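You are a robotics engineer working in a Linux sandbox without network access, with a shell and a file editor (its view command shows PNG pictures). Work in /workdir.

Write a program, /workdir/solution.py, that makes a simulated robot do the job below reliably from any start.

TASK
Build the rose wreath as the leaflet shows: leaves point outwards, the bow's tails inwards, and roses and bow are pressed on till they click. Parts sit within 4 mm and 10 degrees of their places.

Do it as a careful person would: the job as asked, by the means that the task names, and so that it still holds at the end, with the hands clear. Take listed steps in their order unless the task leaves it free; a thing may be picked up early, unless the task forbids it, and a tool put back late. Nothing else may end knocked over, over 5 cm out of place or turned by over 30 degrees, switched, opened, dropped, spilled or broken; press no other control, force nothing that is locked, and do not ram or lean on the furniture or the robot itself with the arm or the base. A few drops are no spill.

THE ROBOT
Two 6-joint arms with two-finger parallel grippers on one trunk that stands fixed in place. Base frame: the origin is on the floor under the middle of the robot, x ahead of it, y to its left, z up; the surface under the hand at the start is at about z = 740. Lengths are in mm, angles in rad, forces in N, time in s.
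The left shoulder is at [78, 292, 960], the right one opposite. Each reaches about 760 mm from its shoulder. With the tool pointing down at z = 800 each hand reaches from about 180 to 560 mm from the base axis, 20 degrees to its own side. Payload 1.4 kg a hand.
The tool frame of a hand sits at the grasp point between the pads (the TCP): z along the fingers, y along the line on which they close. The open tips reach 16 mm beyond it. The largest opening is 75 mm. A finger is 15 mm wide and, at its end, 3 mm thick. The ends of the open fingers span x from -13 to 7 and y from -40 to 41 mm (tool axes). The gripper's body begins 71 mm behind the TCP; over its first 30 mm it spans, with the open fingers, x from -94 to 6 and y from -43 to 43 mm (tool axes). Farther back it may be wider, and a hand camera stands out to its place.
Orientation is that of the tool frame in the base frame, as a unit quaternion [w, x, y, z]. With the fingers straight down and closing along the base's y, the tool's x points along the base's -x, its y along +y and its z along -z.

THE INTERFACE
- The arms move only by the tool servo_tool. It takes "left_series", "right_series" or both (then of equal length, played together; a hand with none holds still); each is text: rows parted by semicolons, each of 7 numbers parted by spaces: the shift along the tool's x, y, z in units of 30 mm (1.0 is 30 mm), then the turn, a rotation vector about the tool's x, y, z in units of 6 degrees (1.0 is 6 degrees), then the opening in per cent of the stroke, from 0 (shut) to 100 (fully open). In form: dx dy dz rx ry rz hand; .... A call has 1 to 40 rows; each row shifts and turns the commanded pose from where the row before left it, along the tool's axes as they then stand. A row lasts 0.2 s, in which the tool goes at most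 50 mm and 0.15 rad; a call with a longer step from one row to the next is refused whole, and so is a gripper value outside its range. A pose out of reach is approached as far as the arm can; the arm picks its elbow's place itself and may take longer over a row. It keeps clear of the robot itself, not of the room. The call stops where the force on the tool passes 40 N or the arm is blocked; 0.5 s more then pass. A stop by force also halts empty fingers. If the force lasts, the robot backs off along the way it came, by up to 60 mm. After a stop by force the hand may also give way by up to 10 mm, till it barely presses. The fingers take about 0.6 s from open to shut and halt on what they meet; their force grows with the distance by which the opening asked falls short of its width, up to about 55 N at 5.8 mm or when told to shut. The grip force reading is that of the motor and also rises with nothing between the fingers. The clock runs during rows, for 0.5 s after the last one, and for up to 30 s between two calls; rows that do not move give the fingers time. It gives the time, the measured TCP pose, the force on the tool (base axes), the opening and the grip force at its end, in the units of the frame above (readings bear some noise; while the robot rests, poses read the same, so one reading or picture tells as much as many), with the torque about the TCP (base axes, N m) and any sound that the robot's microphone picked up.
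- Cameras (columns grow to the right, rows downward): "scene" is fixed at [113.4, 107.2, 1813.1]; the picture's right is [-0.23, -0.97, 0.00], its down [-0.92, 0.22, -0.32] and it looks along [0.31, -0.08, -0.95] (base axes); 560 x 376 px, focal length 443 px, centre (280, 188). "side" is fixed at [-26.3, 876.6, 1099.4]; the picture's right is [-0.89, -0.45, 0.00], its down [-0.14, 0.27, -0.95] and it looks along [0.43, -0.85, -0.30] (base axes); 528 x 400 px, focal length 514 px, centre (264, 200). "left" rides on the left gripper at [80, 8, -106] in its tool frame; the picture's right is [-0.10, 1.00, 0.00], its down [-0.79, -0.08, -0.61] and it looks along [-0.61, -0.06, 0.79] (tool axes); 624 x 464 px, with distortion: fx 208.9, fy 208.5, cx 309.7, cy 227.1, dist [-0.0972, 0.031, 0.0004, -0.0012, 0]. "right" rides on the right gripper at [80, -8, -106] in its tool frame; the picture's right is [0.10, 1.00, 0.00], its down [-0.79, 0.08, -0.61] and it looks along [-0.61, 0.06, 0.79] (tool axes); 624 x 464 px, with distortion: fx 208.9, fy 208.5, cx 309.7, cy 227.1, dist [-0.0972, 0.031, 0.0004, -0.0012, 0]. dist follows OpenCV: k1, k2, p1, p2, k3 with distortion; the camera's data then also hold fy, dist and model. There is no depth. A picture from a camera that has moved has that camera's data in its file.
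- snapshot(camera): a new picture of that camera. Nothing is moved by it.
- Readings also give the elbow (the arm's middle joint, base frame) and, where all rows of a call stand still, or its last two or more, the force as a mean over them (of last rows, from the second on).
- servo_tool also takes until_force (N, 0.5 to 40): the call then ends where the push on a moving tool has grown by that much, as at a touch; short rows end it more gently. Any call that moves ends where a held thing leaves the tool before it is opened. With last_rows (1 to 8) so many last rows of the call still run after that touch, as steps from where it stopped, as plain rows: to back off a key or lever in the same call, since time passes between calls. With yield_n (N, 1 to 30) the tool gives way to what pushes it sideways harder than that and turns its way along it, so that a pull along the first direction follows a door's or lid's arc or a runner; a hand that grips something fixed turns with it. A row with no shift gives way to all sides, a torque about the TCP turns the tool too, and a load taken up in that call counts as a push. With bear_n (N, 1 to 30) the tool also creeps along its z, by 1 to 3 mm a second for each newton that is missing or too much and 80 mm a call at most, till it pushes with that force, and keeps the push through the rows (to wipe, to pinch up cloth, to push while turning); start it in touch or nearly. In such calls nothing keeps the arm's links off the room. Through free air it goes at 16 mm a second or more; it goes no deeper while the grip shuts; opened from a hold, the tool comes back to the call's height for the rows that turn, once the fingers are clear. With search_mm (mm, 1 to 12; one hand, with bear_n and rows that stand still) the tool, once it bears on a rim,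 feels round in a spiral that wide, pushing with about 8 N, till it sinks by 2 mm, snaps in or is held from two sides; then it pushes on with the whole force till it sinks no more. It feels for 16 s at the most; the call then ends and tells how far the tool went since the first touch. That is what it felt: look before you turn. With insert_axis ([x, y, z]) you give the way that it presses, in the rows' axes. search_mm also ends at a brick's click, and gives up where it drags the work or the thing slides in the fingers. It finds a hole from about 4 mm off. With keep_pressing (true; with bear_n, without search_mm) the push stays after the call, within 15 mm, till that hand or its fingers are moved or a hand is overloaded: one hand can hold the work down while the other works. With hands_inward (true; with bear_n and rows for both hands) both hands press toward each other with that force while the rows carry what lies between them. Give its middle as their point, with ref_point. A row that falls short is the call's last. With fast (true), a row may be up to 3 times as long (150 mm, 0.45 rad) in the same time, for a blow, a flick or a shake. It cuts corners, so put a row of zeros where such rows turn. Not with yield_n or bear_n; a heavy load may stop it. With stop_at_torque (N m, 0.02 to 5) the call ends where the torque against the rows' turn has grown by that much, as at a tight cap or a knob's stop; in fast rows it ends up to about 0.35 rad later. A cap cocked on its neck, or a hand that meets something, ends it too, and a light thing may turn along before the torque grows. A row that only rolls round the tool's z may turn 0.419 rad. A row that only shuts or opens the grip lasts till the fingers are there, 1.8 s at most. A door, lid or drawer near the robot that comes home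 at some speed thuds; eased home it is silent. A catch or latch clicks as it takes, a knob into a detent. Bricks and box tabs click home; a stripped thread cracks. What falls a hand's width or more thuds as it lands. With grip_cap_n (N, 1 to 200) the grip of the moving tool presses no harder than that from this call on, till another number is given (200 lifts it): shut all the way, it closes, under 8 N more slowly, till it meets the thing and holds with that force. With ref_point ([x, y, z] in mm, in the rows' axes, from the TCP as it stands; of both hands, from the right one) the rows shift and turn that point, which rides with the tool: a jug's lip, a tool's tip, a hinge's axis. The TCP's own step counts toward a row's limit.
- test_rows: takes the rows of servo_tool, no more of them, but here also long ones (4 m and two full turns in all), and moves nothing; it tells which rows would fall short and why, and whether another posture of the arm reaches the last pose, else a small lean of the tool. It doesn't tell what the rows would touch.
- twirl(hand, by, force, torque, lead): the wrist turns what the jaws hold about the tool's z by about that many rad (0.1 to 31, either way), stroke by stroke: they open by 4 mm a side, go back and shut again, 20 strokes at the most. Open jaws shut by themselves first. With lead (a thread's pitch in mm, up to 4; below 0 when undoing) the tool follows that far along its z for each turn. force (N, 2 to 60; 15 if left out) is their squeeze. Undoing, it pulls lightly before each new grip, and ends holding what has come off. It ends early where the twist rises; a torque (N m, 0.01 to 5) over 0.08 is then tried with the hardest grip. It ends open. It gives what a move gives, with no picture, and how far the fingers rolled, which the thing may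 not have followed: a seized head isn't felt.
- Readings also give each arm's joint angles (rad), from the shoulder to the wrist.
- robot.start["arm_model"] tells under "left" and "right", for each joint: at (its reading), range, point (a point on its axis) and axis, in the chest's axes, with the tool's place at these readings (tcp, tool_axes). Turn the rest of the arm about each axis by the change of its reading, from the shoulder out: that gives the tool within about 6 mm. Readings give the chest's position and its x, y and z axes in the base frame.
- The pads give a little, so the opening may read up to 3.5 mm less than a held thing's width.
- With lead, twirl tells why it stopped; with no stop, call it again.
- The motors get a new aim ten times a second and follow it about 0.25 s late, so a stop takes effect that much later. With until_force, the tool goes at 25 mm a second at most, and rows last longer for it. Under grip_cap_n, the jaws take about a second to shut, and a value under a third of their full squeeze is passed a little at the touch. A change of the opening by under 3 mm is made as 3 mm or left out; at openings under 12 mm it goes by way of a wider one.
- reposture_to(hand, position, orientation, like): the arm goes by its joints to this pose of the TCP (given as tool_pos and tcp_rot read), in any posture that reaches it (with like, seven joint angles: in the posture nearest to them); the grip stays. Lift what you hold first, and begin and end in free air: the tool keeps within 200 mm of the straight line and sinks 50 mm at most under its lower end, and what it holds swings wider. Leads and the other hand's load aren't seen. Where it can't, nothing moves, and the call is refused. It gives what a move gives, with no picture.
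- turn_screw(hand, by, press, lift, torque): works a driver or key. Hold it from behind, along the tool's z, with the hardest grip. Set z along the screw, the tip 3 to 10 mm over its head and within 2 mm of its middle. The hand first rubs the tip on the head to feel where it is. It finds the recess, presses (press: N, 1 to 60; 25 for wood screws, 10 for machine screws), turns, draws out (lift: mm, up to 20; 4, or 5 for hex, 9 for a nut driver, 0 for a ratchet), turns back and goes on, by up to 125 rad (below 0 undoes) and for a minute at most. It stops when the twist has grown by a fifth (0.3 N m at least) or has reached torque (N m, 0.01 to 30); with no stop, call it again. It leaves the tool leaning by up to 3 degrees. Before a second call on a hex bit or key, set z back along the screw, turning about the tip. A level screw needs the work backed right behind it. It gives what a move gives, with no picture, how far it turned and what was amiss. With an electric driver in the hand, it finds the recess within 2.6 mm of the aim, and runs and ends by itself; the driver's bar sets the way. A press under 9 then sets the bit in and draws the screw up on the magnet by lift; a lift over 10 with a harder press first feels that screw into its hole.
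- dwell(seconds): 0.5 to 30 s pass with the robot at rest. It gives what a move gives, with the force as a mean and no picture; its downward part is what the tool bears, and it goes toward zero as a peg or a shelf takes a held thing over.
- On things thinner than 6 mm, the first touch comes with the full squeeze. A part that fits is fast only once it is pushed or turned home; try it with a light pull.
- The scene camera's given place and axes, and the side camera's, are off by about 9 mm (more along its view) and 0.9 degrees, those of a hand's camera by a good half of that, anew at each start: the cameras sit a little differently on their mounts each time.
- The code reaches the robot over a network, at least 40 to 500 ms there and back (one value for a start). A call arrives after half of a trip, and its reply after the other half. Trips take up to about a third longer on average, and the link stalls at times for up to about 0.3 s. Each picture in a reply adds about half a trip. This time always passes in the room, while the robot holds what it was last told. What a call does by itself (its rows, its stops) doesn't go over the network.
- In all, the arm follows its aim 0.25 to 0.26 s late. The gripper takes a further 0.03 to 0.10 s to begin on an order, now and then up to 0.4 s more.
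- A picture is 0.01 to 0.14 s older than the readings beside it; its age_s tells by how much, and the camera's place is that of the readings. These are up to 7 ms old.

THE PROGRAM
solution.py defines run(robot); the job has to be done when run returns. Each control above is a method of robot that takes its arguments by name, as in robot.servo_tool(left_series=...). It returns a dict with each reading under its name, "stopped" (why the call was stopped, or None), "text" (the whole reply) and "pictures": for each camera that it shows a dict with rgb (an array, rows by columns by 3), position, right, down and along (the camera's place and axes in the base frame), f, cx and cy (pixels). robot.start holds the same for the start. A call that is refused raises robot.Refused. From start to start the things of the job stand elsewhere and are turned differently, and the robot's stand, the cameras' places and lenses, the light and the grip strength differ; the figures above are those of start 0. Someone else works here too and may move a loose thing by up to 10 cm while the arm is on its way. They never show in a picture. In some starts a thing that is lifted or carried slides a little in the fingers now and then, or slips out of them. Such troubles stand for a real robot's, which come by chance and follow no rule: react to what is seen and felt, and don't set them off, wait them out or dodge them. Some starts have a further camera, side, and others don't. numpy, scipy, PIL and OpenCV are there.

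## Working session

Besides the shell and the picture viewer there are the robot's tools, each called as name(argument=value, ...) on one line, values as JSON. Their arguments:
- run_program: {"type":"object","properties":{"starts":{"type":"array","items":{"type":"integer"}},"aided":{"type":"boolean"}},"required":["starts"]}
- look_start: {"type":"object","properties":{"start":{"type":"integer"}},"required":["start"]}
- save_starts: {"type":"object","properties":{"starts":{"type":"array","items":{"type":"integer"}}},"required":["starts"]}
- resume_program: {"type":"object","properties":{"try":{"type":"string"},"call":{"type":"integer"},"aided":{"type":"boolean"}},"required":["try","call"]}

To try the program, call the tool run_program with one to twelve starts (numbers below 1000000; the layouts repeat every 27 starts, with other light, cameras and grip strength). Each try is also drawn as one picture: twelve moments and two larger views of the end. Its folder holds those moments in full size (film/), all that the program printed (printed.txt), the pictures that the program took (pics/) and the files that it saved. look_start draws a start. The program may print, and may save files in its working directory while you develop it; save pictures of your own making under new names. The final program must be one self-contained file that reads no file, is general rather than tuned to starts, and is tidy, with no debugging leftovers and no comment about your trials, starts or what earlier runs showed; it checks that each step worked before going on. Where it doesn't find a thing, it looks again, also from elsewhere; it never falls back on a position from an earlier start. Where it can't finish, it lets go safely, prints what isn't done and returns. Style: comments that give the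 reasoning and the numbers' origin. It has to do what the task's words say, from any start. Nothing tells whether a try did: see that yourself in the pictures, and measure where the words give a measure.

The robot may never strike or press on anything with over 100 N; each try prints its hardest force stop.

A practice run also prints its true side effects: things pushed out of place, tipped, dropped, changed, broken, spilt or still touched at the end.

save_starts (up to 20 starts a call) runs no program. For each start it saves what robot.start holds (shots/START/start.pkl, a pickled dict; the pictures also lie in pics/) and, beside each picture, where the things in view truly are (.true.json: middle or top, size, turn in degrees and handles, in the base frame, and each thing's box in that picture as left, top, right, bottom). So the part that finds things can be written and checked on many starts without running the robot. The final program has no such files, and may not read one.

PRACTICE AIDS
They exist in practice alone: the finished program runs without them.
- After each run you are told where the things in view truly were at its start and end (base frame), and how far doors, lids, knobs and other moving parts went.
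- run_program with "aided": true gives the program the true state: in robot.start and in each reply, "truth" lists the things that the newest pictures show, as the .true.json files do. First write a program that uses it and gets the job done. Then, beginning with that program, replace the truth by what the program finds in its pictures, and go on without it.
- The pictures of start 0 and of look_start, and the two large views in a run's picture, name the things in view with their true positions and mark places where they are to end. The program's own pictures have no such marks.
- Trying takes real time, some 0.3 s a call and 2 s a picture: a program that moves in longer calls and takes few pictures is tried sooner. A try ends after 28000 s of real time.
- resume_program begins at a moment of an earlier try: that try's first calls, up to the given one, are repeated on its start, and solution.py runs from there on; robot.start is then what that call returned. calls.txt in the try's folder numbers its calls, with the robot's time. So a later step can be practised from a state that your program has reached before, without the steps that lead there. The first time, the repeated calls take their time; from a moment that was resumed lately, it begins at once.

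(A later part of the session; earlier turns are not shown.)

```bash
cd /workdir && cat src/g_grasps.py src/f_space.py
```

```text
# ---------------------------------------------------------------- grasps

APPROACH = 38.0  # the straight run along the fingers before a grasp and after a release
AWKWARD = 1.5  # the cost from which a grasp holds a part poorly


def grips(kind):
    """Pairs of faces that the fingers can close on: middle, direction, width, cost, and whether the part can be fitted so."""
    across = [rot_z(angle)[:, 0] for angle in np.arange(0, 180, 15) * DEG]
    if kind in ROSES:
        return [([0, 0, 20], [1, 0, 0], 44, 0, True), ([0, 0, 4], [1, 0, 0], 26, 0.8, False)]
    if kind == "leaf":
        return [([24, 0, 17.3], [0, 1, 0], 37.2, 0, True), ([0, 0, 0], [0, 1, 0], 6.9, 1.5, False), ([0, 0, -4], [1, 0, 0], 3, 2, False)] + \
               [([25, 12 * side, 18], unit(np.array([-0.25, -0.2 * side, 1])), 3, 2, False) for side in (-1, 1)]
    if kind == "bow":
        return [([0, 0, 20], [1, 0, 0], 19, 0.2, True), ([0, 0, 18], [0, 1, 0], 62.6, 0, True)] + \
               [([0, 0, 4], way, 26, 1.5, False) for way in across[::2]]
    return [([*polar(RING_MID, angle), 9.5], rot_z(angle * DEG)[:, 0], 34.6, abs(angle) / 30, True) for angle in (0, -15, 15, -29, 29)] + \
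           [([*polar(RING_MID, angle), 18.5], way, 5.7, 2.5, False) for angle in PEGS[kind] for way in across]


class Grasps:
    """All the ways to hold one kind of part, as tool poses in the part's frame."""

    DEPTHS = {5: 0.0, 8: 0.05, 11: 0.25, 13: 0.6}  # the tool's z at the contact, and the cost of so little overlap
    # For a part that is hard to reach, a grasp may be askew, or to one side so that one finger passes it closely.
    # The part then lines up as the fingers close.  The numbers are a turn in degrees and a shift along the tool's y.
    SKEWS = [(0 * UP, 0)] + [(rot_y(way) @ [angle, 0, 0], 0) for angle in (12, 24) for way in np.arange(0, 360, 60) * DEG] + \
            [(np.array([angle, 0, 0]), aside) for angle in (-24, -12, 0, 12, 24) for aside in (-4, 4)]

    def __init__(self, kind):
        self.points = thin(SHAPES[kind].surface, 2.5 if kind != "leaf" else 1.5).astype(np.float32)
        # A rose is the same at every turn about its axis.
        self.turns = np.array([pose(rot_z(angle * DEG)) for angle in range(0, 360, 15 if kind in ROSES else 360)])
        rounds = np.array([rot_y(angle) @ rot_z(flip) for angle in np.arange(0, 360, 7.5) * DEG for flip in (0, np.pi)])
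        columns = []
        for grip, (middle, way, width, cost, fits) in enumerate(grips(kind)):
            frame = Rotation.align_vectors([way], [[0, 1, 0]])[0].as_matrix()
            for depth, shallow in self.DEPTHS.items():
                straight = stack(frame @ rounds, middle) @ pose(None, [0, 0, -depth])
                for skew, aside in self.SKEWS[:1 if cost > 2 else 13 if kind in ROSES else None]:
                    angle = np.linalg.norm(skew)
                    turns = frame @ rounds @ rot(skew * DEG) if aside else frame @ rot(skew * DEG) @ rounds
                    tools = stack(turns, middle) @ pose(None, [0, aside, -depth])
                    numbers = width, cost + shallow + angle / 6 + 0.3 * abs(aside), fits and angle < 15, grip, aside
                    columns.append((tools.astype(np.float32), straight.astype(np.float32), *(np.full(len(rounds), x) for x in numbers)))
        self.tools, self.held, self.widths, self.costs, self.fits, self.grip, self.aside = (np.concatenate(column) for column in zip(*columns))
        # From above, a rose's petals hide its socket from the hand's camera, and so its tilt.
        self.blind = (kind in ROSES) * 0.7 * ramp(unit(spread_out(self.held, np.array([[80, 0, -106]]))[:, 0])[:, 2], 0.75, 0.95)
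        self.needs, self.skewed = np.full(len(self.tools), -1.0), (self.tools != self.held).any((1, 2))

    def spans(self, tools, beside):
        """How far the part reaches towards either finger; endless if it meets the body."""
        local = (self.points - tools[:, None, :3, 3]) @ tools[:, :3, :3]
        x, y, z = np.moveaxis(local, -1, 0)
        between_fingers = (z < 16 + beside) & (x < 7 + beside) & (x > finger_back(z) - beside)
        return np.where(z.min(1) < -55, np.inf, [np.where(between_fingers, side * y, -75).max(1) for side in (-1, 1)])

    def opening(self, chosen):
        """The opening that each grasp needs; endless where the fingers would close on something else, or slip over an edge."""
        unknown = np.unique(chosen[self.needs[chosen] < 0])
        for some in batches(unknown, 200):
            wide = 2 * self.spans(self.tools[some], 3.0).max(0)
            sound = (2 * self.spans(self.held[some], 0.5).max(0) < self.widths[some] + 4) & (wide < 67)
            sound &= ~self.skewed[some] | (self.spans(self.tools[some], -2.0).sum(0) > 0.88 * self.widths[some] - 2.5)
            self.needs[some] = np.where(sound, np.minimum(wide + 14 - 2 * np.abs(self.aside[some]), 75), np.inf)
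        return self.needs[chosen]


grasps_of = functools.lru_cache(Grasps)


def leaning(arm, point, angles):
    """Turns of a tool at a point, from how far it points outwards and sideways and how it is rolled."""
    out, side, roll = angles.T
    azimuth = np.arctan2(*(point[:2] - arm.kin.foot)[::-1])
    return (Rotation.from_euler("ZYX", np.c_[azimuth + 0 * out, -out, side]) * Rotation.from_rotvec(np.outer(roll, UP))).as_matrix() @ TOOL_DOWN


def effort(arm, T, width, least):
    """What it costs an arm to work at each tool pose; endless if a joint has less room than the least."""
    costs = np.full(len(T), np.inf)
    above = np.flatnonzero((T[:, 2, 2] < -0.5) & (T[:, 2, 3] + 16 * T[:, 2, 2] - np.abs(T[:, 2, 1]) * (width / 2 + 3) > TABLE - 3))
    for likely in batches(above, 20000) if len(above) else ():
        room = np.minimum(arm.room(T[likely]), arm.room(T[likely] @ pose(None, [0, 0, -APPROACH])))
        # The joints' jitter grows as the arm nears a stop or stretches out.
        costs[likely] = np.where(room > least, 5 * np.maximum(0.2 - room, 0) + 15 * np.maximum(0.06 - room, 0) + 2 * (1 + T[likely, 2, 2]), np.inf)
    return costs


def hindrance(T, opening, width, heights, give):
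    """What the things around add to that, when the hand comes in along its fingers and shuts them; give is taken off the margins."""
    back = [T @ pose(None, [0, 0, -APPROACH * share]) for share in (0.3, 0.65, 1)]
    good = np.isfinite(opening)
    for poses, widths in ((T, opening), (T, width), *((poses, opening) for poses in back)):
        good[good] = heights.free(poses[good], widths[good], -give, -1.5 * give)
    roomy = good.copy()
    roomy[good] = heights.free(T[good], opening[good], 4, 1.5) & heights.free(back[0][good], opening[good], 4, 3)
    return np.where(good, 0.8 * ~roomy, np.inf)


def takes(arm, grasps, P, chosen, tools, heights, least=-0.04, extra=None, give=0.0):
    """For each pose of a part and each chosen grasp: the least cost over the part's turns, and the tool pose that has it.

    Where an extra cost for each pair is given, only the cheapest pair of all is sure to be worked out."""
    T = P[:, None, None].astype(np.float32) @ (grasps.turns @ tools[:, None]).astype(np.float32)
    shape, T = T.shape[:3], T.reshape(-1, 4, 4)
    numbers = np.broadcast_to(chosen[:, None], shape).ravel()
    bounds = effort(arm, T, grasps.widths[numbers], least) + (0 if extra is None else np.repeat(extra.ravel(), shape[2]))
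    order, costs = np.argsort(bounds)[:np.isfinite(bounds).sum()], np.full(len(T), np.inf)
    for begin in range(0, len(order), 500):
        some = order[begin:begin + 500]
        if extra is not None and costs.min() <= bounds[some[0]]:
            break
        # A part never lies in the fingers quite as planned, which is what the margins were for.
        costs[some] = bounds[some] + hindrance(T[some], grasps.opening(numbers[some]), grasps.widths[numbers[some]], heights, give + 2 * bool(arm.load))
    best = costs.reshape(shape).argmin(2) + shape[2] * np.arange(shape[0] * shape[1]).reshape(shape[:2])
    return costs[best], T[best].astype(float)


def varied(tools, costs, count):
    """The cheapest of each bunch of grasps that point alike."""
    order, cell = np.argsort(costs)[:np.isfinite(costs).sum()], 0.15
    while len(order) > count:
        features = np.c_[tools[order, :3, 2] / cell, tools[order, :3, 0] / 1.2, tools[order, :3, 3] / (150 * cell)]
        order, cell = order[np.sort(np.unique(features.round(), axis=0, return_index=True)[1])], cell * 1.3
        if cell > 1:
            break
    return order[:count]


class Planner:
    """Works out the next move for one loose part: to a seat, or to a spot from which it can be brought there."""

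    DETOUR = 3.0  # the cost of putting a part down and taking it up again

    def __init__(self, arms, part, seats, direct, heights, reserved, spots):
        """seats holds, for each way to fit the part, the poses that it goes through; direct tells whether it is due.

        reserved is heights with the wreath's place filled, and spots are places to put it down, each with a cost."""
        self.arms, self.part, self.seats, self.direct = arms, part, seats, direct
        self.heights, self.reserved, self.spots, self.grasps = heights, reserved, spots, grasps_of(part.kind)
        self.easiest = np.inf  # the least cost of a grasp that the plan found room for

    def seating(self, arm, chosen, tools):
        """For each seat and grasp, the cost of fitting the part so, and the tool's pose."""
        give = 1.5 * (self.part.setbacks >= 1)  # a seat between other parts may leave little room
        costs, T = takes(arm, self.grasps, np.concatenate(self.seats), chosen, tools, self.heights, 0.03 if arm.load else 0.12, give=give)
        costs += 4 * np.maximum(0.3 - arm.room(T), 0)  # this is the finest work
        costs, T = (each.reshape(self.seats.shape[:2] + each.shape[1:]) for each in (costs, T))
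        return np.where(self.grasps.fits[chosen], costs.mean(1) + self.grasps.blind[chosen], np.inf), T[:, -1]

    def plain(self, R, margin=0.52):
        """The grasps that a bare top allows, when the part lies on it with this turn, and that cost little more than the best."""
        grasps, bare = self.grasps, Heights()
        T = resting(self.part.shape, R[None], np.array([[500.0, 0]]), bare) @ grasps.tools
        chosen = np.flatnonzero((grasps.costs < 1.3) & (T[:, 2, 2] < -0.6))
        chosen = chosen[np.isfinite(hindrance(T[chosen], grasps.opening(chosen), grasps.widths[chosen], bare, 0))]
        return chosen[grasps.costs[chosen] < grasps.costs[chosen].min(initial=1.3) + margin]

    def onward(self, P, spots, plain):
        """What it will cost to go on from each pose, perhaps by way of others among them; spots are the costs of lying there."""
        grasps, taking, ends = self.grasps, [np.full((len(P), 1), np.inf)], [[np.inf]]
        for arm in self.arms if len(plain) else ():
            rest = self.seating(arm, plain, grasps.held[plain])[0].min(0)
            some = varied(grasps.tools[plain], np.minimum(rest, 9) + grasps.costs[plain], 36)
            taking.append(takes(arm, grasps, P, plain[some], grasps.tools[plain[some]], self.heights, 0.05)[0] + grasps.costs[plain[some]])
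            ends.append(rest[some])
        taking, ends = np.hstack(taking), np.concatenate(ends)
        for _ in range(3):
            costs = (taking + ends).min(1)
            ends = np.minimum(ends, self.DETOUR + (taking + (costs + spots)[:, None]).min(0, initial=np.inf))
        # Where no plain grasp leads on, nearer and more upright is better; a leaf is righted best if it points away.
        distance = np.linalg.norm(P[:, :2, 3] - self.seats[:, -1, :2, 3].mean(0), axis=1)
        return np.where(np.isfinite(costs), costs, 3 * self.DETOUR + distance / 100 + (1 - P[:, 2, 2]) * (4 - 3 * P[:, 0, 0])) + spots

    def releases(self):
        """Poses in which the part may be let go, and what each costs; it may lean, as long as it falls the right way."""
        kind, poses, costs = self.part.kind, [], []
        # A part that lies the wrong way up may have to be turned in two goes.
        tilts = RESTS[kind][:1] + [tilt for tilt in RESTS[kind] if self.part.T[2, 2] < 0.7 and 45 < np.hypot(*tilt) < 90]
        for tilt in tilts:
            rest, yaws = rot(np.r_[tilt, 0] * DEG), np.arange(0, 360, 30 if any(tilt) or kind not in ROSES else 360) * DEG
            R = np.tile([rot_z(yaw) for yaw in yaws], (len(self.spots), 1, 1))
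            spots = np.repeat(self.spots, len(yaws), 0)
            P = resting(self.part.shape, R @ rest, spots[:, :2], self.heights)
            under = self.reserved.under(spread_out(P, self.part.shape.sparse), 8)
            flat = (np.ptp(under, axis=1) < 1) & (under[:, 0] < BOARD_TOP + 1)
            R, spots, onward = R[flat], spots[flat], self.onward(P[flat], spots[flat, 2], self.plain(rest))
            leans = np.vstack([0 * UP, circle(18, 0, 4)])
            if kind == "leaf" and len(tilts) > 1 and tilt == tilts[0]:  # it easily falls on its side, but over its tips only from 68 degrees on
                leans = np.vstack([0 * UP, circle(18, 0, 8), [0, -34, 0], [0, 34, 0], [0, 50, 0]])
            for lean in leans * DEG:
                poses.append(resting(self.part.shape, R @ rot(lean) @ rest, spots[:, :2], self.heights))
                costs.append(self.DETOUR + onward + 4 * np.linalg.norm(lean))
        return pose(None, 1.5 * UP) @ np.concatenate(poses), np.concatenate(costs)

    def deliver(self, arm, chosen, tools, spent):
        """The cheapest end for any of some grasps: the cost, the grasp's place in the list, the tool's pose and the seat's number."""
        best = (np.inf, None, None, None)
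        if self.direct:
            costs, T = self.seating(arm, chosen, tools)
            seat, i = np.unravel_index((costs + spent).argmin(), costs.shape)
            best = (costs[seat, i] + spent[i], i, T[seat, i], seat)
        if best[0] > spent.min() + self.DETOUR + 0.5 and len(self.releases[1]):
            some = varied(tools, spent, 36)
            costs, T = takes(arm, self.grasps, self.releases[0], chosen[some], tools[some], self.heights, -0.03 if arm.load else 0.03, self.releases[1][:, None] + spent[some])
            spot, i = np.unravel_index(costs.argmin(), costs.shape)
            best = min(best, (costs[spot, i], some[i], T[spot, i], None), key=lambda each: each[0])
        return best

    def plan(self):
        """The cost of the whole move, the arm, the grasp and the tool's pose at the part; awkward grasps are only tried in need."""
        grasps, best = self.grasps, (np.inf, None, None, None)
        fixed = slotted(self.part.shape, self.part.T)
        for low, high in ((0, 0.7), (0.7, 2.4), (2.4, 9)):
            if best[0] < low + self.DETOUR + 1:
                break
            chosen, options = np.flatnonzero((grasps.costs >= low) & (grasps.costs < high) & ~(grasps.skewed & fixed)), []
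            for arm in self.arms:
                (costs,), (T,) = takes(arm, grasps, self.part.T[None], chosen, grasps.tools[chosen], self.heights)
                spent = costs + grasps.costs[chosen] + 1.5 * np.array([(arm.side, grasps.grip[i]) in self.part.failed for i in chosen])
                good = varied(grasps.tools[chosen], spent, 250)
                options += [(spent[good].min(), arm, chosen[good], spent[good], T[good])] if len(good) else []
                self.easiest = grasps.costs[chosen[good]].min(initial=self.easiest)
            for least, arm, numbers, spent, T in sorted(options, key=lambda option: option[0]):
                if least < best[0]:
                    cost, i, _, _ = self.deliver(arm, numbers, grasps.held[numbers], spent)
                    best = (cost, arm, numbers[i], T[i]) if cost < best[0] else best
        return best

    # ---- pushing

    def outlooks(self, moves):
        """What it will cost to take the part up after each of some moves along the table."""
        part, grasps, heights = self.part, self.grasps, self.heights
        rest = rot_z(heading_of(part.T)) @ rot(np.r_[RESTS[part.kind][0], 0] * DEG)
        ends = spread_out(moves, part.middle[None])[:, 0]
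        P = resting(part.shape, moves[:, :3, :3] @ rest, ends[:, :2], heights)
        # Where no plain grasp will do, it is the better the less the arm has to stretch.
        costs = 3 + np.maximum(np.min([np.linalg.norm(ends[:, :2] - arm.kin.foot, axis=1) for arm in self.arms], 0) - 450, 0) / 20
        uneven = np.ptp(heights.under(spread_out(P, part.shape.sparse)), axis=1) > 1
        plain = self.plain(rest, 1.3)
        plain = plain[varied(grasps.tools[plain], grasps.costs[plain], 120)]
        for arm in self.arms:
            costs = np.minimum(costs, (takes(arm, grasps, P, plain, grasps.tools[plain], heights, 0.02)[0] + grasps.costs[plain]).min(1) + 1.5 * uneven)
        # It must not run into anything higher than what it rests on, nor come nearer to the table's edge than it is or than 50 mm.
        points = apply(part.T, part.shape.sparse)
        level = np.maximum(heights.under(points), np.quantile(heights.under(points), 0.8))
        edge = Heights(0 * heights.top, heights.table).room(np.vstack([part.middle, ends]), 0)
        return np.where(edge[1:] > min(edge[0], 50), costs + 15 * (heights.under(spread_out(moves, points)) > level + 2).mean(1), np.inf)

    def strokes(self):
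        """Ways to push the part with a fingertip: where it starts, its move, and the part's own move in part and in full."""
        part, points = self.part, apply(self.part.T, self.grasps.points)
        spots = part.middle + at_height(grid(*[np.arange(-2.7, 2.7, 0.06) * part.shape.size] * 2), 0)
        spots[:, 2] = self.heights.under(spots, 6) + 1.5
        gaps = np.where(points[:, 2] > spots[:, 2:] + 1.5, cdist(spots[:, :2], points[:, :2]), np.inf)
        ring = np.abs(gaps.min(1) - 10) < 1.2  # the shut tips are 14 by 6 mm
        spots, touched = spots[ring], points[gaps[ring].argmin(1)]
        some = np.unique((spots / (0.25 * part.shape.size)).round(), axis=0, return_index=True)[1]
        for spot, point, skew in ((spots[i], touched[i], skew) for i in some for skew in (-0.55, 0, 0.55)):
            way, turn, moves = rot_z(skew) @ unit((point - spot) * [1, 1, 0]), 0, [np.eye(4)]
            if way @ part.T[:3, 2] > 0 and abs(part.T[2, 1]) > 0.7:  # on its side, it is to topple back, not over
                continue
            # The touched point goes with the finger, and the part swings round it as a dragged thing does, till it slips off.
            for run in range(5, 61, 5):
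                lever = rot_z(turn) @ ((point - part.middle) * [1, 1, 0])
                turn += 5 * np.cross(lever, way)[2] / (lever @ lever + 1.2 * part.shape.size ** 2)
                moves.append(nudge(np.eye(4), np.r_[run * way, turn * UP], point))
                slips = abs(turn - skew) > 0.95
                if run > 10 and (slips or run in (30, 60)):
                    start = point - 10 * way
                    yield np.r_[start[:2], spot[2]], (run + 5) * way, moves[len(moves) * 2 // 3], moves[-1]
                if slips:
                    break

    def push(self):
        """The best push with shut fingers, for a part that is hard to take: its cost, the arm, the tool's first pose and its move."""
        part, best = self.part, (np.inf, None, None, None)
        whole, alone = (heights.including([(part.shape, part.T)]) for heights in (self.heights, Heights()))
        strokes = list(self.strokes())
        if not strokes:
            return best
        starts, moves, *stages = (np.array(column) for column in zip(*strokes))
        outlooks = np.mean([self.outlooks(stage) for stage in stages], 0)
        for arm in self.arms:
            R = leaning(arm, part.middle, grid(np.linspace(-0.2, 1.03, 8), [-0.4, 0, 0.4], np.arange(-1.6, 1.7, 0.4)))
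            # The lowest corner of the fingers' end is to be at the start's height.
            T = stack(R, starts[:, None] - 16 * R[:, :, 2] + np.outer(np.abs(R[:, 2, :2]) @ [7, 3], UP)).reshape(-1, 4, 4)
            ways, costs = np.repeat(moves, len(R), 0), np.repeat(outlooks, len(R)) + effort(arm, T, 0, -0.02)
            for some in batches(np.argsort(costs), 500):
                if costs[some[0]] >= best[0]:
                    break
                totals = costs[some] + hindrance(T[some], np.zeros(len(some)), np.zeros(len(some)), whole, 0)
                tips = spread_out(stack(np.eye(3), 8 * unit(ways[some])) @ T[some], TIPS)
                touch = np.where(tips[..., 2] < alone.under(tips), tips[..., 2], 0).max(1) - apply(part.T, part.shape.sparse)[:, 2].min()
                totals += np.where(touch > 0, touch / part.shape.size * 4, np.inf)  # a push high up tips a part over
                for share in (0.35, 0.7, 1):
                    later = stack(np.eye(3), share * ways[some]) @ T[some]
                    totals[~self.heights.free(later, 0) | (arm.room(later) < -0.02)] = np.inf
                if totals.min() < best[0]:
                    best = totals.min(), arm, T[some[totals.argmin()]], ways[some[totals.argmin()]]
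        return best
# ---------------------------------------------------------------- room to move

def stack(R, p):
    """Poses from stacks of rotations and places."""
    T = np.zeros(np.broadcast_shapes(np.shape(R)[:-2], np.shape(p)[:-1]) + (4, 4))
    T[..., :3, :3], T[..., :3, 3], T[..., 3, 3] = R, p, 1
    return T


def spread_out(T, points):
    """The same points carried by each pose of a stack."""
    return points.astype(np.float32) @ T[:, :3, :3].transpose(0, 2, 1).astype(np.float32) + T[:, None, :3, 3].astype(np.float32)


def grid(*axes):
    return np.stack(np.meshgrid(*axes, indexing="ij"), -1).reshape(-1, len(axes))


def batches(items, size):
    return np.array_split(items, len(items) // size + 1)


def finger_back(z):
    """The tool's x at a finger's sloping back; its straight front is at 7 and its end at z = 16."""
    return np.interp(z, [-64, -45, -20, 4, 16], [-94.5, -56.5, -34.5, -13.5, -7])


def finger_points(depths, spacing):
    """Points on both faces of both fingers of a shut gripper."""
    return np.array([[x, side * y, z] for z in depths for side in (-1, 1)
                     for x in np.linspace(finger_back(z), 7, int((7 - finger_back(z)) / spacing) + 2)
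                     for y in (0.01, np.interp(z, [-64, -45, -20, 4, 16], [24, 21, 8, 4.5, 3]))])


TIPS = finger_points((16, 12, 7, 1, -5, -11), 5)
PLATES = finger_points((-21, -33, -45, -55, -64), 14)
BODY = np.vstack([grid(np.linspace(-94, 6, 8), np.linspace(-45, 45, 7), [-72]),  # the rail
                  *(circle(radius, z, 14, (-44, 0)) for radius, z in ((45, -95), (32, -115), (50, -138), (62, -160), (62, -195))),
                  grid(np.linspace(0, 70, 6), [0], [-111]),  # the camera's rod, and its cube of 24 mm
                  grid([-12, 12], [-20, 0, 20], [-12, 12]) @ rot_y(-0.66).T + [87.3, 0, -115.5]])
WRIST = np.array([-44.0, 0, -166])  # a motor stands out from here, away from the robot
# Balls that hold a hand, for keeping the two arms apart: x, y, z and radius.
BALLS = np.array([[0, 0, 0, 42], [-25, 0, -42, 62], [-44, 0, -85, 70], [*WRIST, 70], [35, 0, -111, 25], [87, 0, -115, 28]])


def arm_balls(arm, q):
    tool, joints, axes = arm.kin.chain(q)
    joints[1:4] -= np.outer((joints[1:4] - joints[0]) @ axes[1], axes[1])
    across = np.cross(UP, unit(joints[3] - joints[0]))
    over = unit(np.cross(joints[3] - joints[2], across))  # the forearm runs above the line of its joints
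    motor = apply(tool, WRIST) + 65 * unit(np.cross(tool[:3, 2], across))
    links = np.vstack([np.linspace(joints[1], joints[2], 5), np.linspace(joints[2], joints[3], 6) + 25 * over, joints[3], motor])
    return np.vstack([apply(tool, BALLS[:, :3]), links]), np.r_[BALLS[:, 3], np.full(len(links), 52)]


def apart(first, second):
    """The gap between two sets of balls."""
    return (np.linalg.norm(first[0][:, None] - second[0], axis=2) - first[1][:, None] - second[1]).min()


class Heights:
    """The height of whatever stands on each spot of the table."""

    CELL, CORNER, SIZE = 2.0, np.array([60.0, -820.0]), np.array([450, 820])

    def __init__(self, top=None, table=None):
        if top is None:
            top = np.full(self.SIZE, TABLE, np.float32)
            top[:54] = 888  # the arms keep clear of the robot's own bar, which test_rows shows to end at x = 168
        self.top, self.table = top, table  # the second tells which spots belong to the work space on the table
        self.grown = {}

    def cells(self, points):
        return tuple(np.clip(((points[..., i] - self.CORNER[i]) / self.CELL + 0.5).astype(int), 0, self.SIZE[i] - 1) for i in (0, 1))

    def within(self, point, radius):
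        return np.linalg.norm(np.moveaxis(np.indices(self.SIZE), 0, 2) * self.CELL + self.CORNER - point[:2], axis=2) < radius

    def including(self, things):
        top = self.top.copy()
        for shape, T in things:
            points = apply(T, shape.surface)
            np.maximum.at(top, self.cells(points), points[:, 2])
        return Heights(np.maximum(top, cv2.medianBlur(top, 3)), self.table)

    def under(self, points, radius=0):
        """The greatest height within a radius of each point."""
        size = 2 * max(round(radius / self.CELL), 0) + 1
        if size not in self.grown:
            self.grown[size] = cv2.dilate(self.top, cv2.getStructuringElement(cv2.MORPH_ELLIPSE, (size, size)))
        return self.grown[size][self.cells(points)]

    def room(self, places, level):
        """How far from each place the top stays at a level."""
        flat = (np.abs(self.top - level) < 1) & self.table
        return self.CELL * cv2.distanceTransform(flat.astype(np.uint8), cv2.DIST_L2, 5)[self.cells(places)]

    def clears(self, T, points, beside, above, widths=None):
        """For each pose, whether these points keep their distances; widths opens points on the fingers."""
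        world = spread_out(T, points)
        if widths is not None:
            world += np.sign(points[:, 1:2]).astype(np.float32) * (T[:, None, :3, 1] * np.reshape(widths, (-1, 1, 1)) / 2).astype(np.float32)
        return (world[..., 2] - self.under(world, beside)).min(1, initial=np.inf) > above

    def free(self, T, widths, beside=0, above=0):
        """For each tool pose, whether the hand touches nothing; the distances add to the least ones."""
        motor = spread_out(T, WRIST[None])[:, 0] + 60 * unit([1, 0, 0] - T[:, :3, 2] * T[:, :1, 2])
        widths, free = np.broadcast_to(widths, len(T)), motor[:, 2] - self.under(motor, 56) > 45
        for points, side, top, opens in ((TIPS, 2, 1, True), (BODY, 8, 4, False), (PLATES, 8, 3, True)):
            free[free] = self.clears(T[free], points, side + beside, top + above, widths[free] if opens else None)
        return free
```

```bash
cd /workdir && cat src/fa_find.py && cat tmp/dbg.py && cat check.py
```

```text
# ---------------------------------------------------------------- finding the parts

ARCS, ROSES = ("looped", "plain"), ("orange", "white")
NAMES = {"looped": "looped arc", "plain": "plain arc", "leaf": "leaf", "orange": "orange rose", "white": "white rose", "bow": "bow"}
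FOUND, SURE = 0.53, 0.63  # qualities of a find: the right part and pose get 0.55 to 0.9, anything else less
STOCK = {"looped": 1, "plain": 3, "bow": 1, "orange": 3, "white": 3, "leaf": 5}
# The tilts, in degrees about its x and y, in which a part stays on a flat top or (the leaf, upright) in a slot.
RESTS = {"looped": [(0, 0)], "plain": [(0, 0)], "bow": [(0, 0)], "leaf": [(0, 34), (0, 34), (0, 0), (61, 1), (-61, 1), (0, -167)],
         **dict.fromkeys(ROSES, [(0, 0), (0, 64), (0, 180)])}


def slotted(shape, T):
    """Only a slot keeps a leaf upright."""
    return (shape is SHAPES["leaf"]) & (T[..., 2, 2] > 0.98)


def resting(shape, R, places, ground):
    """Poses with these turns, their middles over these places, lowered onto the ground."""
    T = stack(R, at_height(places, 0)) @ pose(None, -shape.middle)
    rises = [(ground.under(world) - world[..., 2]).max(1) for world in (spread_out(some, shape.sparse) for some in batches(T, 500))]
    T[:, 2, 3] += np.where(slotted(shape, T), ground.under(T[:, :3, 3]) - T[:, 2, 3], np.concatenate(rises))
    return T


def best_views(views, point, count):
    """The pictures that show a point largest, and from different sides."""
    views = [view for view in views if view.sees(point + circle(12, 0, 4))[1].all()]
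    offsets = np.array([view.T[:3, 3] - point for view in views]).reshape(-1, 3)
    worth, chosen = np.array([view.focal[0] for view in views]) / np.linalg.norm(offsets, axis=1), []
    for _ in range(min(count, len(views))):
        chosen.append(worth.argmax())
        worth *= ramp(np.linalg.norm(unit(offsets) - unit(offsets[chosen[-1]]), axis=1), -0.2, 0.7)
        worth[chosen] = 0
    return [views[i] for i in chosen]


def cover(shape, views, point, blur):
    """A function that rates many poses at once, in pictures blurred by so many mm.

    Half is for the shape lying on its colours, and half for their ending where it does, in twelve directions."""
    (corners, inward), ways, layers = shape.corners, circle(1, 0)[:, :2].astype(np.float32), []
    for view in views:
        scale = view.focal[0] / np.linalg.norm(view.T[:3, 3] - point)
        either = np.max([view.paint(name) for name in shape.spots], 0)
        # One piece of a thing may hide another, so any of its colours counts for something; hidden pixels tell nothing.
        images = [either] + [cv2.addWeighted(either, 0.6, view.paint(name), 0.4, 0) for name in shape.spots]
        images = [cv2.GaussianBlur(np.where(view.hidden, np.uint8(110), image), (0, 0), max(0.3, blur * scale)) for image in images]
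        layers.append((view, images, ways * ((1 + blur) * scale + 0.7)))

    def score(T):
        total = 0
        for view, (either, *images), steps in layers:
            local = inv(view.T) @ T
            total += sum(sample(image, view.pixels(spread_out(local, points))).sum(1) for image, points in zip(images, shape.spots.values())) / 70
            pixels = view.pixels(spread_out(local, corners)).astype(np.float32)
            last = (ways @ pixels.transpose(0, 2, 1)).argmax(2)
            ends = np.take_along_axis(pixels, last[..., None], 1)
            within = view.pixels((corners + (3 + blur) * inward)[last] @ local[:, :3, :3].transpose(0, 2, 1) + local[:, None, :3, 3])
            total += (np.maximum(sample(either, ends - steps), sample(either, within)) - sample(either, ends + steps)).mean(1)
        return total / (2 * 255 * len(views))

    return lambda T: np.concatenate([score(some) for some in batches(T, 800)])


def fitted(shape, T, views):
    """A guess fitted from a rough pose, with its quality: how well edges and colours bear it out, from 0 to 1."""
    guess = Guess(shape, T, loose(3, 3 / shape.size), views)
    fit([guess], (6, 4, 3, 2, 2), [loose(0.7, 0.002)] * len(views))
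    covers = [cover(shape, [view], guess.pivot, 0)(guess.T[None])[0] for view in guess.views]
    sights = unit(apply(inv(guess.T), np.array([view.T[:3, 3] for view in views])) - shape.middle)
    weights = (np.abs(sights @ shape.normals.T) @ shape.areas) ** 2  # a picture that shows a blade edge on tells little
    guess.quality = np.sqrt(max(weights @ covers / weights.sum(), 0) * (weights @ guess.met) / max(weights @ guess.shown, 10 * weights.mean()))
    return guess


def search(kinds, point, reach, views, ground, hints=()):
    """The part that best explains the pictures near a point: its quality from 0 to 1, its kind and its pose.

    Random poses are scored by the colours under them, the best are bred for a few rounds, and the last ones are fitted."""
    rng, shape, count = np.random.default_rng(1), SHAPES[kinds[-1]], 6000
    tilts = at_height(rng.choice(RESTS[kinds[0]], count) * DEG, 0)
    leans = rng.normal(size=(count, 3)) * rng.choice([0, 0, 0.2, 0.3 if kinds[0] in ARCS else 0.8], (count, 1))
    R = Rotation.from_rotvec(np.outer(rng.uniform(0, 2 * np.pi, count), UP)) * Rotation.from_rotvec(leans) * Rotation.from_rotvec(tilts)
    T = resting(shape, R.as_matrix(), point[:2] + rng.uniform(-reach, reach, (count, 2)), ground)
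    keys = np.array([[0, 0, 0], [0, 0, 30]]) if kinds[0] in ROSES else thin(shape.sparse, 30)
    for step, kept in ((3.5, 40), (2.8, 28), (2.2, 20), (1.7, 14), (1.3, 10), (1, 8), (0, 6)):
        scores = cover(shape, views, point, 0.7 * step)(T)
        lowered = resting(shape, T[:, :3, :3], spread_out(T, shape.middle[None])[:, 0, :2], ground)
        scores -= np.minimum(0.008 * np.abs(T - lowered)[:, 2, 3], 0.04 if kinds[0] == "leaf" else 0.2)
        places, tilts, best = spread_out(T, keys), tilt_of(T), []
        for _ in range(kept):
            best.append(scores.argmax())
            # The survivors are to differ from each other, in their tilts too.
            scores -= np.linalg.norm(places - places[best[-1]], axis=2).mean(1) < 9
            scores -= (np.abs(tilts - tilts[best[-1]]) < 0.5) * (0.2 if kinds[0] in ROSES else 0.02)
        T = T[best]
        if step:
            moves = rng.normal(size=(kept, 50, 6)) * step * np.r_[1, 1, 0.7, np.array([0.8, 0.8, 1.2]) / shape.size]
            moves[:, 0] = 0
            middles = spread_out(T, shape.middle[None])
            R = Rotation.from_rotvec(moves[..., 3:].reshape(-1, 3)).as_matrix().reshape(kept, -1, 3, 3) @ T[:, None, :3, :3]
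            T = stack(R, middles + moves[..., :3]).reshape(-1, 4, 4) @ pose(None, -shape.middle)
            if kinds[0] in ARCS:  # an arc may also slide along its ring
                T = T @ stack(Rotation.from_rotvec(np.outer(rng.permutation(moves[..., 0].ravel()) / 35 * moves.any(2).ravel(), UP)).as_matrix(), 0 * UP)
    scores, found = cover(shape, views, point, 0)(T), {}
    for kind in kinds:
        guesses = [fitted(SHAPES[kind], start, views[:4]) for start in [*T[scores > scores.max() - (0.08 if kind in ARCS else 0.25)], *hints]]
        guesses.append(fitted(SHAPES[kind], max(guesses, key=lambda guess: guess.quality).T, views[:4]))
        found[kind] = max(guesses, key=lambda guess: guess.quality)
        search.last = [(round(float(g.quality), 2), kind[0], round(np.nan_to_num(tilt_of(g.T)) / DEG)) for g in guesses]  #DEV
    # Two kinds of arc differ only in pegs, slots and loop: the right one has more of its outline on edges.
    kind = max(found, key=lambda kind: found[kind].met.sum())
    sideways = kind == "leaf" and abs(found[kind].T[2, 1]) > 0.7  # from above, such a leaf is little more than a line
    return max(guess.quality for guess in found.values()) + 0.1 * sideways, kind, found[kind].T


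class Colours:
    """For each spot of the table, how well the pictures agree that something of each colour lies on it."""

    def __init__(self, views, ground):
        self.spots = grid(np.arange(130, 860, 5), np.arange(-700, 760, 5)).reshape(146, -1, 2)
        level = ground.under(self.spots)
        points = np.array([np.dstack([self.spots, np.minimum(level, BOARD_TOP) + height]) for height in (7, 14, 21)])
        totals, weights = np.zeros(points.shape[:3] + (len(PAINTS),)), np.full(points.shape[:3], 0.15)
        for view in views:
            pixels, seen = view.sees(points)
            rays = points - view.T[:3, 3]
            seen &= ground.table[ground.cells(points + rays * (TABLE - 15 - points[..., 2:]) / rays[..., 2:])]  # the floor's colours mislead
            weight = seen * view.focal[0] / np.linalg.norm(rays, axis=3)
            totals += weight[..., None] * sample(np.dstack([view.paint(name) for name in PAINTS]), pixels) / 255
            weights += weight
        self.maps = ramp((totals / weights[..., None]).max(0), 0.2, 1) * ((level < BOARD_TOP + 10) & ground.table[ground.cells(self.spots)])[..., None]

    def erase(self, points, radius):
        near = np.zeros(self.spots.shape[:2], np.uint8)
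        for x, y in ((points[:, :2] - self.spots[0, 0]) / 5).round().astype(int).tolist():
            cv2.circle(near, (y, x), round(radius / 5), 1, -1)
        self.maps[near > 0] = 0

    def peak(self, paint, size):
        heat = cv2.GaussianBlur(self.maps[..., PAINTS.index(paint)], (0, 0), size / 5)
        return heat.max(), self.spots[np.unravel_index(heat.argmax(), heat.shape)]


def table_top(views, boards, spots):
    """Which of some spots lie within the table's edges.  The floor may look much like it, but not just like it."""
    points, votes, weights = np.dstack([spots, np.full(spots.shape[:2], TABLE)]), 0, 0.05
    for view in views:
        pixels, seen = view.sees(points)
        weight = seen * unit(view.T[:3, 3] - points)[..., 2] ** 2
        votes, weights = votes + weight * view.like(["table"], pixels)[0], weights + weight
    bare = np.uint8(votes / weights > 0.65)
    for place in boards:
        bare |= (np.abs((spots - place[:2]) @ rot_z(place[2])[:2, :2]) < BOARD_HALF + 5).all(2)
    _, labels, sizes, _ = cv2.connectedComponentsWithStats(cv2.morphologyEx(bare, cv2.MORPH_OPEN, np.ones((3, 3))), connectivity=4)
    corners = cv2.boxPoints(cv2.minAreaRect(cv2.findNonZero(np.uint8(labels == 1 + sizes[1:, -1].argmax()))))
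    return cv2.fillConvexPoly(0 * bare, corners.round().astype(int), 1)


def map_table(views, boards):
    """The heights of the boards and of all tall things: whatever no picture sees the bare top through."""
    ground = Heights().including([(BOARD, lying(place)) for place in boards])
    step, levels = 5, np.arange(0, 330, 15)
    spots = ground.CORNER + ground.CELL * np.moveaxis(np.indices(ground.SIZE // step), 0, 2) * step
    points = np.array([np.dstack([spots, np.full(spots.shape[:2], TABLE + level)]) for level in levels], np.float32)
    empty, table = np.zeros(points.shape[:3], np.uint8), table_top(views, boards, spots)
    for view in views:
        bare = np.uint8(255) * (view.paint("wood") > 128)
        for place in boards:
            BOARD.draw(view, lying(place), bare, value=255)
        pixels, seen = view.sees(points)
        empty += seen & (sample(cv2.erode(bare, np.ones((3, 3))), pixels) > 128)
    tall = np.cumprod(empty == 0, 0).sum(0).astype(np.float32) * levels[1] * table
    tall[spots[..., 0] < boards[:, 0].min() - BOARD_HALF[0] - 40] = 0
    # The parts' own blobs are lower and narrower than this; they are found and mapped one by one.
    tall = cv2.morphologyEx(tall * (tall > 50), cv2.MORPH_OPEN, np.ones((3, 3)))
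    # Wood-coloured print lets a picture see through a thing, so dents are filled.
    tall = cv2.dilate(np.where(tall > 0, cv2.morphologyEx(tall, cv2.MORPH_CLOSE, np.ones((1, 25))), 0), np.ones((3, 3)))
    # The parts lie within 130 mm of the boards, and may be moved by 100 more; what lies farther off is not touched.
    reach = np.ptp(boards[:, :2], axis=0) / 2 + BOARD_HALF + 230
    table &= (np.abs(spots - boards[:, :2].mean(0)) < reach).all(2)
    spread = [cv2.resize(image, tuple(ground.SIZE[::-1]), interpolation=cv2.INTER_NEAREST) for image in (tall, table)]
    return Heights(np.maximum(ground.top, TABLE + spread[0]).astype(np.float32), spread[1] > 0)


def find_parts(views, ground, known, missing, closer, add):
    """Look in the pictures for the missing parts, beside the known things; the big ones come first.

    known and missing give the present lists, closer takes near pictures of a point, and add notes a find."""
    colours, doubts = Colours([view.behind(known()) for view in views], ground), []

    def identify(kinds, point, pictures, least):
        things = [(shape, T) for shape, T in known() if np.linalg.norm(apply(T, shape.middle) - point) < 190]
        if len(pictures) < 2:
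            return FOUND / 2
        pictures = [view.behind(things) for view in pictures]
        quality, kind, T = search(kinds, point, 35 if kinds is ARCS else 16, pictures, ground.including(things))
        say("  find", kind, point[:2], "heat %.2f quality %.2f" % (heat, quality), "close" * (least == FOUND), getattr(search, "last", 0))  #DEV
        mark(pictures * (least == FOUND), "find %.2f" % quality, (kind, T))  #DEV
        if quality > least and kind in missing():
            add(kind, T)
        return quality

    for kinds, paint, size in ((ARCS, "green", 20), (["bow"], "red", 12), (["orange"], "orange", 11), (["white"], "white", 11), (["leaf"], "green", 10)):
        left = copy.deepcopy(colours)
        for _ in range(sum(kind in kinds for kind in missing()) + 5):
            for shape, T in known():
                left.erase(apply(T, shape.sparse), 8)
            heat, spot = left.peak(paint, size)
            if heat < (0.12 if kinds is not ARCS else 0.3) or not set(kinds) & set(missing()):
                break
            point = np.r_[spot, ground.under(spot) + 13]
            left.erase(point[None], 2 * size)
            doubts.append((identify(kinds, point, best_views(views, point, 5), SURE) + 0.3 * heat, kinds, point))
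    for promise, kinds, point in sorted(doubts, key=lambda doubt: -doubt[0] - (doubt[1] is ARCS)):
        explained = any(np.linalg.norm(apply(T, shape.sparse)[:, :2] - point[:2], axis=1).min() < 8 for shape, T in known())
        if promise > 0.32 and not explained and set(kinds) & set(missing()):
            with contextlib.suppress(Trouble):
                identify(kinds, point, closer(point, 3), FOUND)
from t_ import *
def dbg(b,arm,goal):
    H=b.bench.airspace(); o=b.bench.other(arm); balls=arm_balls(o,o.q); start=arm.tool; width=max(arm.width,arm.opening*.75); seat=arm.seat()
    print(arm.side,'at',start[:3,3].round(),'room %.2f'%arm.room(start),'goal',goal[:3,3].round(),'room %.2f'%arm.room(goal),'free start',H.free(start[None],width,12,7),'goal',H.free(goal[None],width,12,7),H.free(goal[None],width,-4,7),'route',b.bench.route(arm,goal,H) is not None,b.bench.route(arm,goal,H,balls) is not None,'apart %.0f'%apart(arm_balls(arm,arm.q),balls))
    low,high=sorted((start[2,3],goal[2,3]))
    for level in (low,high,high+40,high+90,high+190):
        first,last=(b.bench.raised(arm,T,level) for T in (start,goal)); ends=arm.kin.inverse(inv(seat)@np.array([first,last]))
        sw=np.array([seat@arm.kin.forward(q) for q in np.linspace(*ends,21)])
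        print('  %.0f'%level,'room %.2f'%arm.room(sw).min(),''.join('.X'[int(not f)] for f in H.free(sw,width,12,7)))
    return H
if __name__=='__main__':
  for n in (553,502,377):
    b=state('057_start51',n); L,R=b.bench.arms; H=dbg(b,R,R.parking)
  im=cv2.applyColorMap(np.clip((H.top[::-1,::-1]-740)*1.0,0,255).astype(np.uint8),cv2.COLORMAP_TURBO); cv2.imwrite('tmp/a.png',im)
# check.py RUN... : found parts vs truth, and the planner's first cost for each loose part
from seen import *
import truth,time,re
def last_state(run):
    return state(run,max(int(re.findall(r'\d+',os.path.basename(f))[0]) for f in glob.glob(f'/workdir/runs/{run}/state*.pkl')))
def first_state(run):
    return state(run,min(int(re.findall(r'\d+',os.path.basename(f))[0]) for f in glob.glob(f'/workdir/runs/{run}/state*.pkl')))
def cal_views(run,b,count=19):
    snaps=[int(l.split()[0]) for l in open(f'/workdir/runs/{run}/calls.txt') if 'snapshot' in l]
    files=sorted(glob.glob(f'/workdir/runs/{run}/pics/*.png'),key=lambda f:int(os.path.basename(f).split('_')[0]))[-len(snaps):]
    bench=b.bench; views=[View(picture(run,snaps[0]),bench.scene_pose,*bench.tints['scene'])]
    for c,f in list(zip(snaps,files))[1:count]:
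        p=picture(run,c); arm=bench.arms['right' in f]; v=View(p,None,*bench.tints[arm.side]); v.arm,v.width=arm,75
        v.q=arm.kin.inverse(camera_pose(p)@inv(arm.mount))
        v.slack=next((s[2] for s in bench.calibration.sights if np.abs(s[1]-v.q).max()<1e-3),np.zeros(6))
        bench.calibration.place(v); views.append(v)
    return views
def remapped(run):
    b=first_state(run)
    if run<'050':
        b.bench.ground=map_table(cal_views(run,b,19 if run>'049' else 17),b.bench.calibration.boards)
        for arm in b.bench.arms:
            under=b.bench.ground.within(arm.parking[:3,3],200); b.bench.ground.top[under]=np.minimum(b.bench.ground.top,np.maximum(Heights().top,arm.parking[2,3]-60))[under]
    b.wreath=Wreath(b.bench); b.wreath.choose_site(); return b
if __name__=='__main__':
  for run in sys.argv[1:]:
    b=remapped(run); s=int(run.split('start')[1])%27; tr=[t for t in truth.things(s) if re.search('arc|leaf s|rose|bow',t['name'])]
    out=[]
    for t in tr:
        p=min(b.bench.parts,key=lambda p:np.linalg.norm(p.middle[:2]-t['centre'][:2]))
        if np.linalg.norm(p.middle[:2]-t['centre'][:2])>25: out.append('MISSED %s %s T%d'%(t['name'],t['centre'],t['tilt']))
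        elif abs(tilt_of(p.T)/DEG-t['tilt'])>12: out.append('TILT %s %s %d/%d'%(p.kind,t['centre'],tilt_of(p.T)/DEG,t['tilt']))
    for p in b.bench.parts:
        cost,arm,g,T=b.planner(p,True)[1].plan()
        if cost>5.5: out.append('%s(%d,%d)T%d=%.1f'%(p.kind,*p.middle[:2],tilt_of(p.T)/DEG,cost)+('' if arm is None else ' g%d/%.1f r%.2f'%(grasps_of(p.kind).grip[g],grasps_of(p.kind).costs[g],arm.room(T))))
    print(run,b.wreath.site[:2,3].round(),'; '.join(out),flush=True)
```

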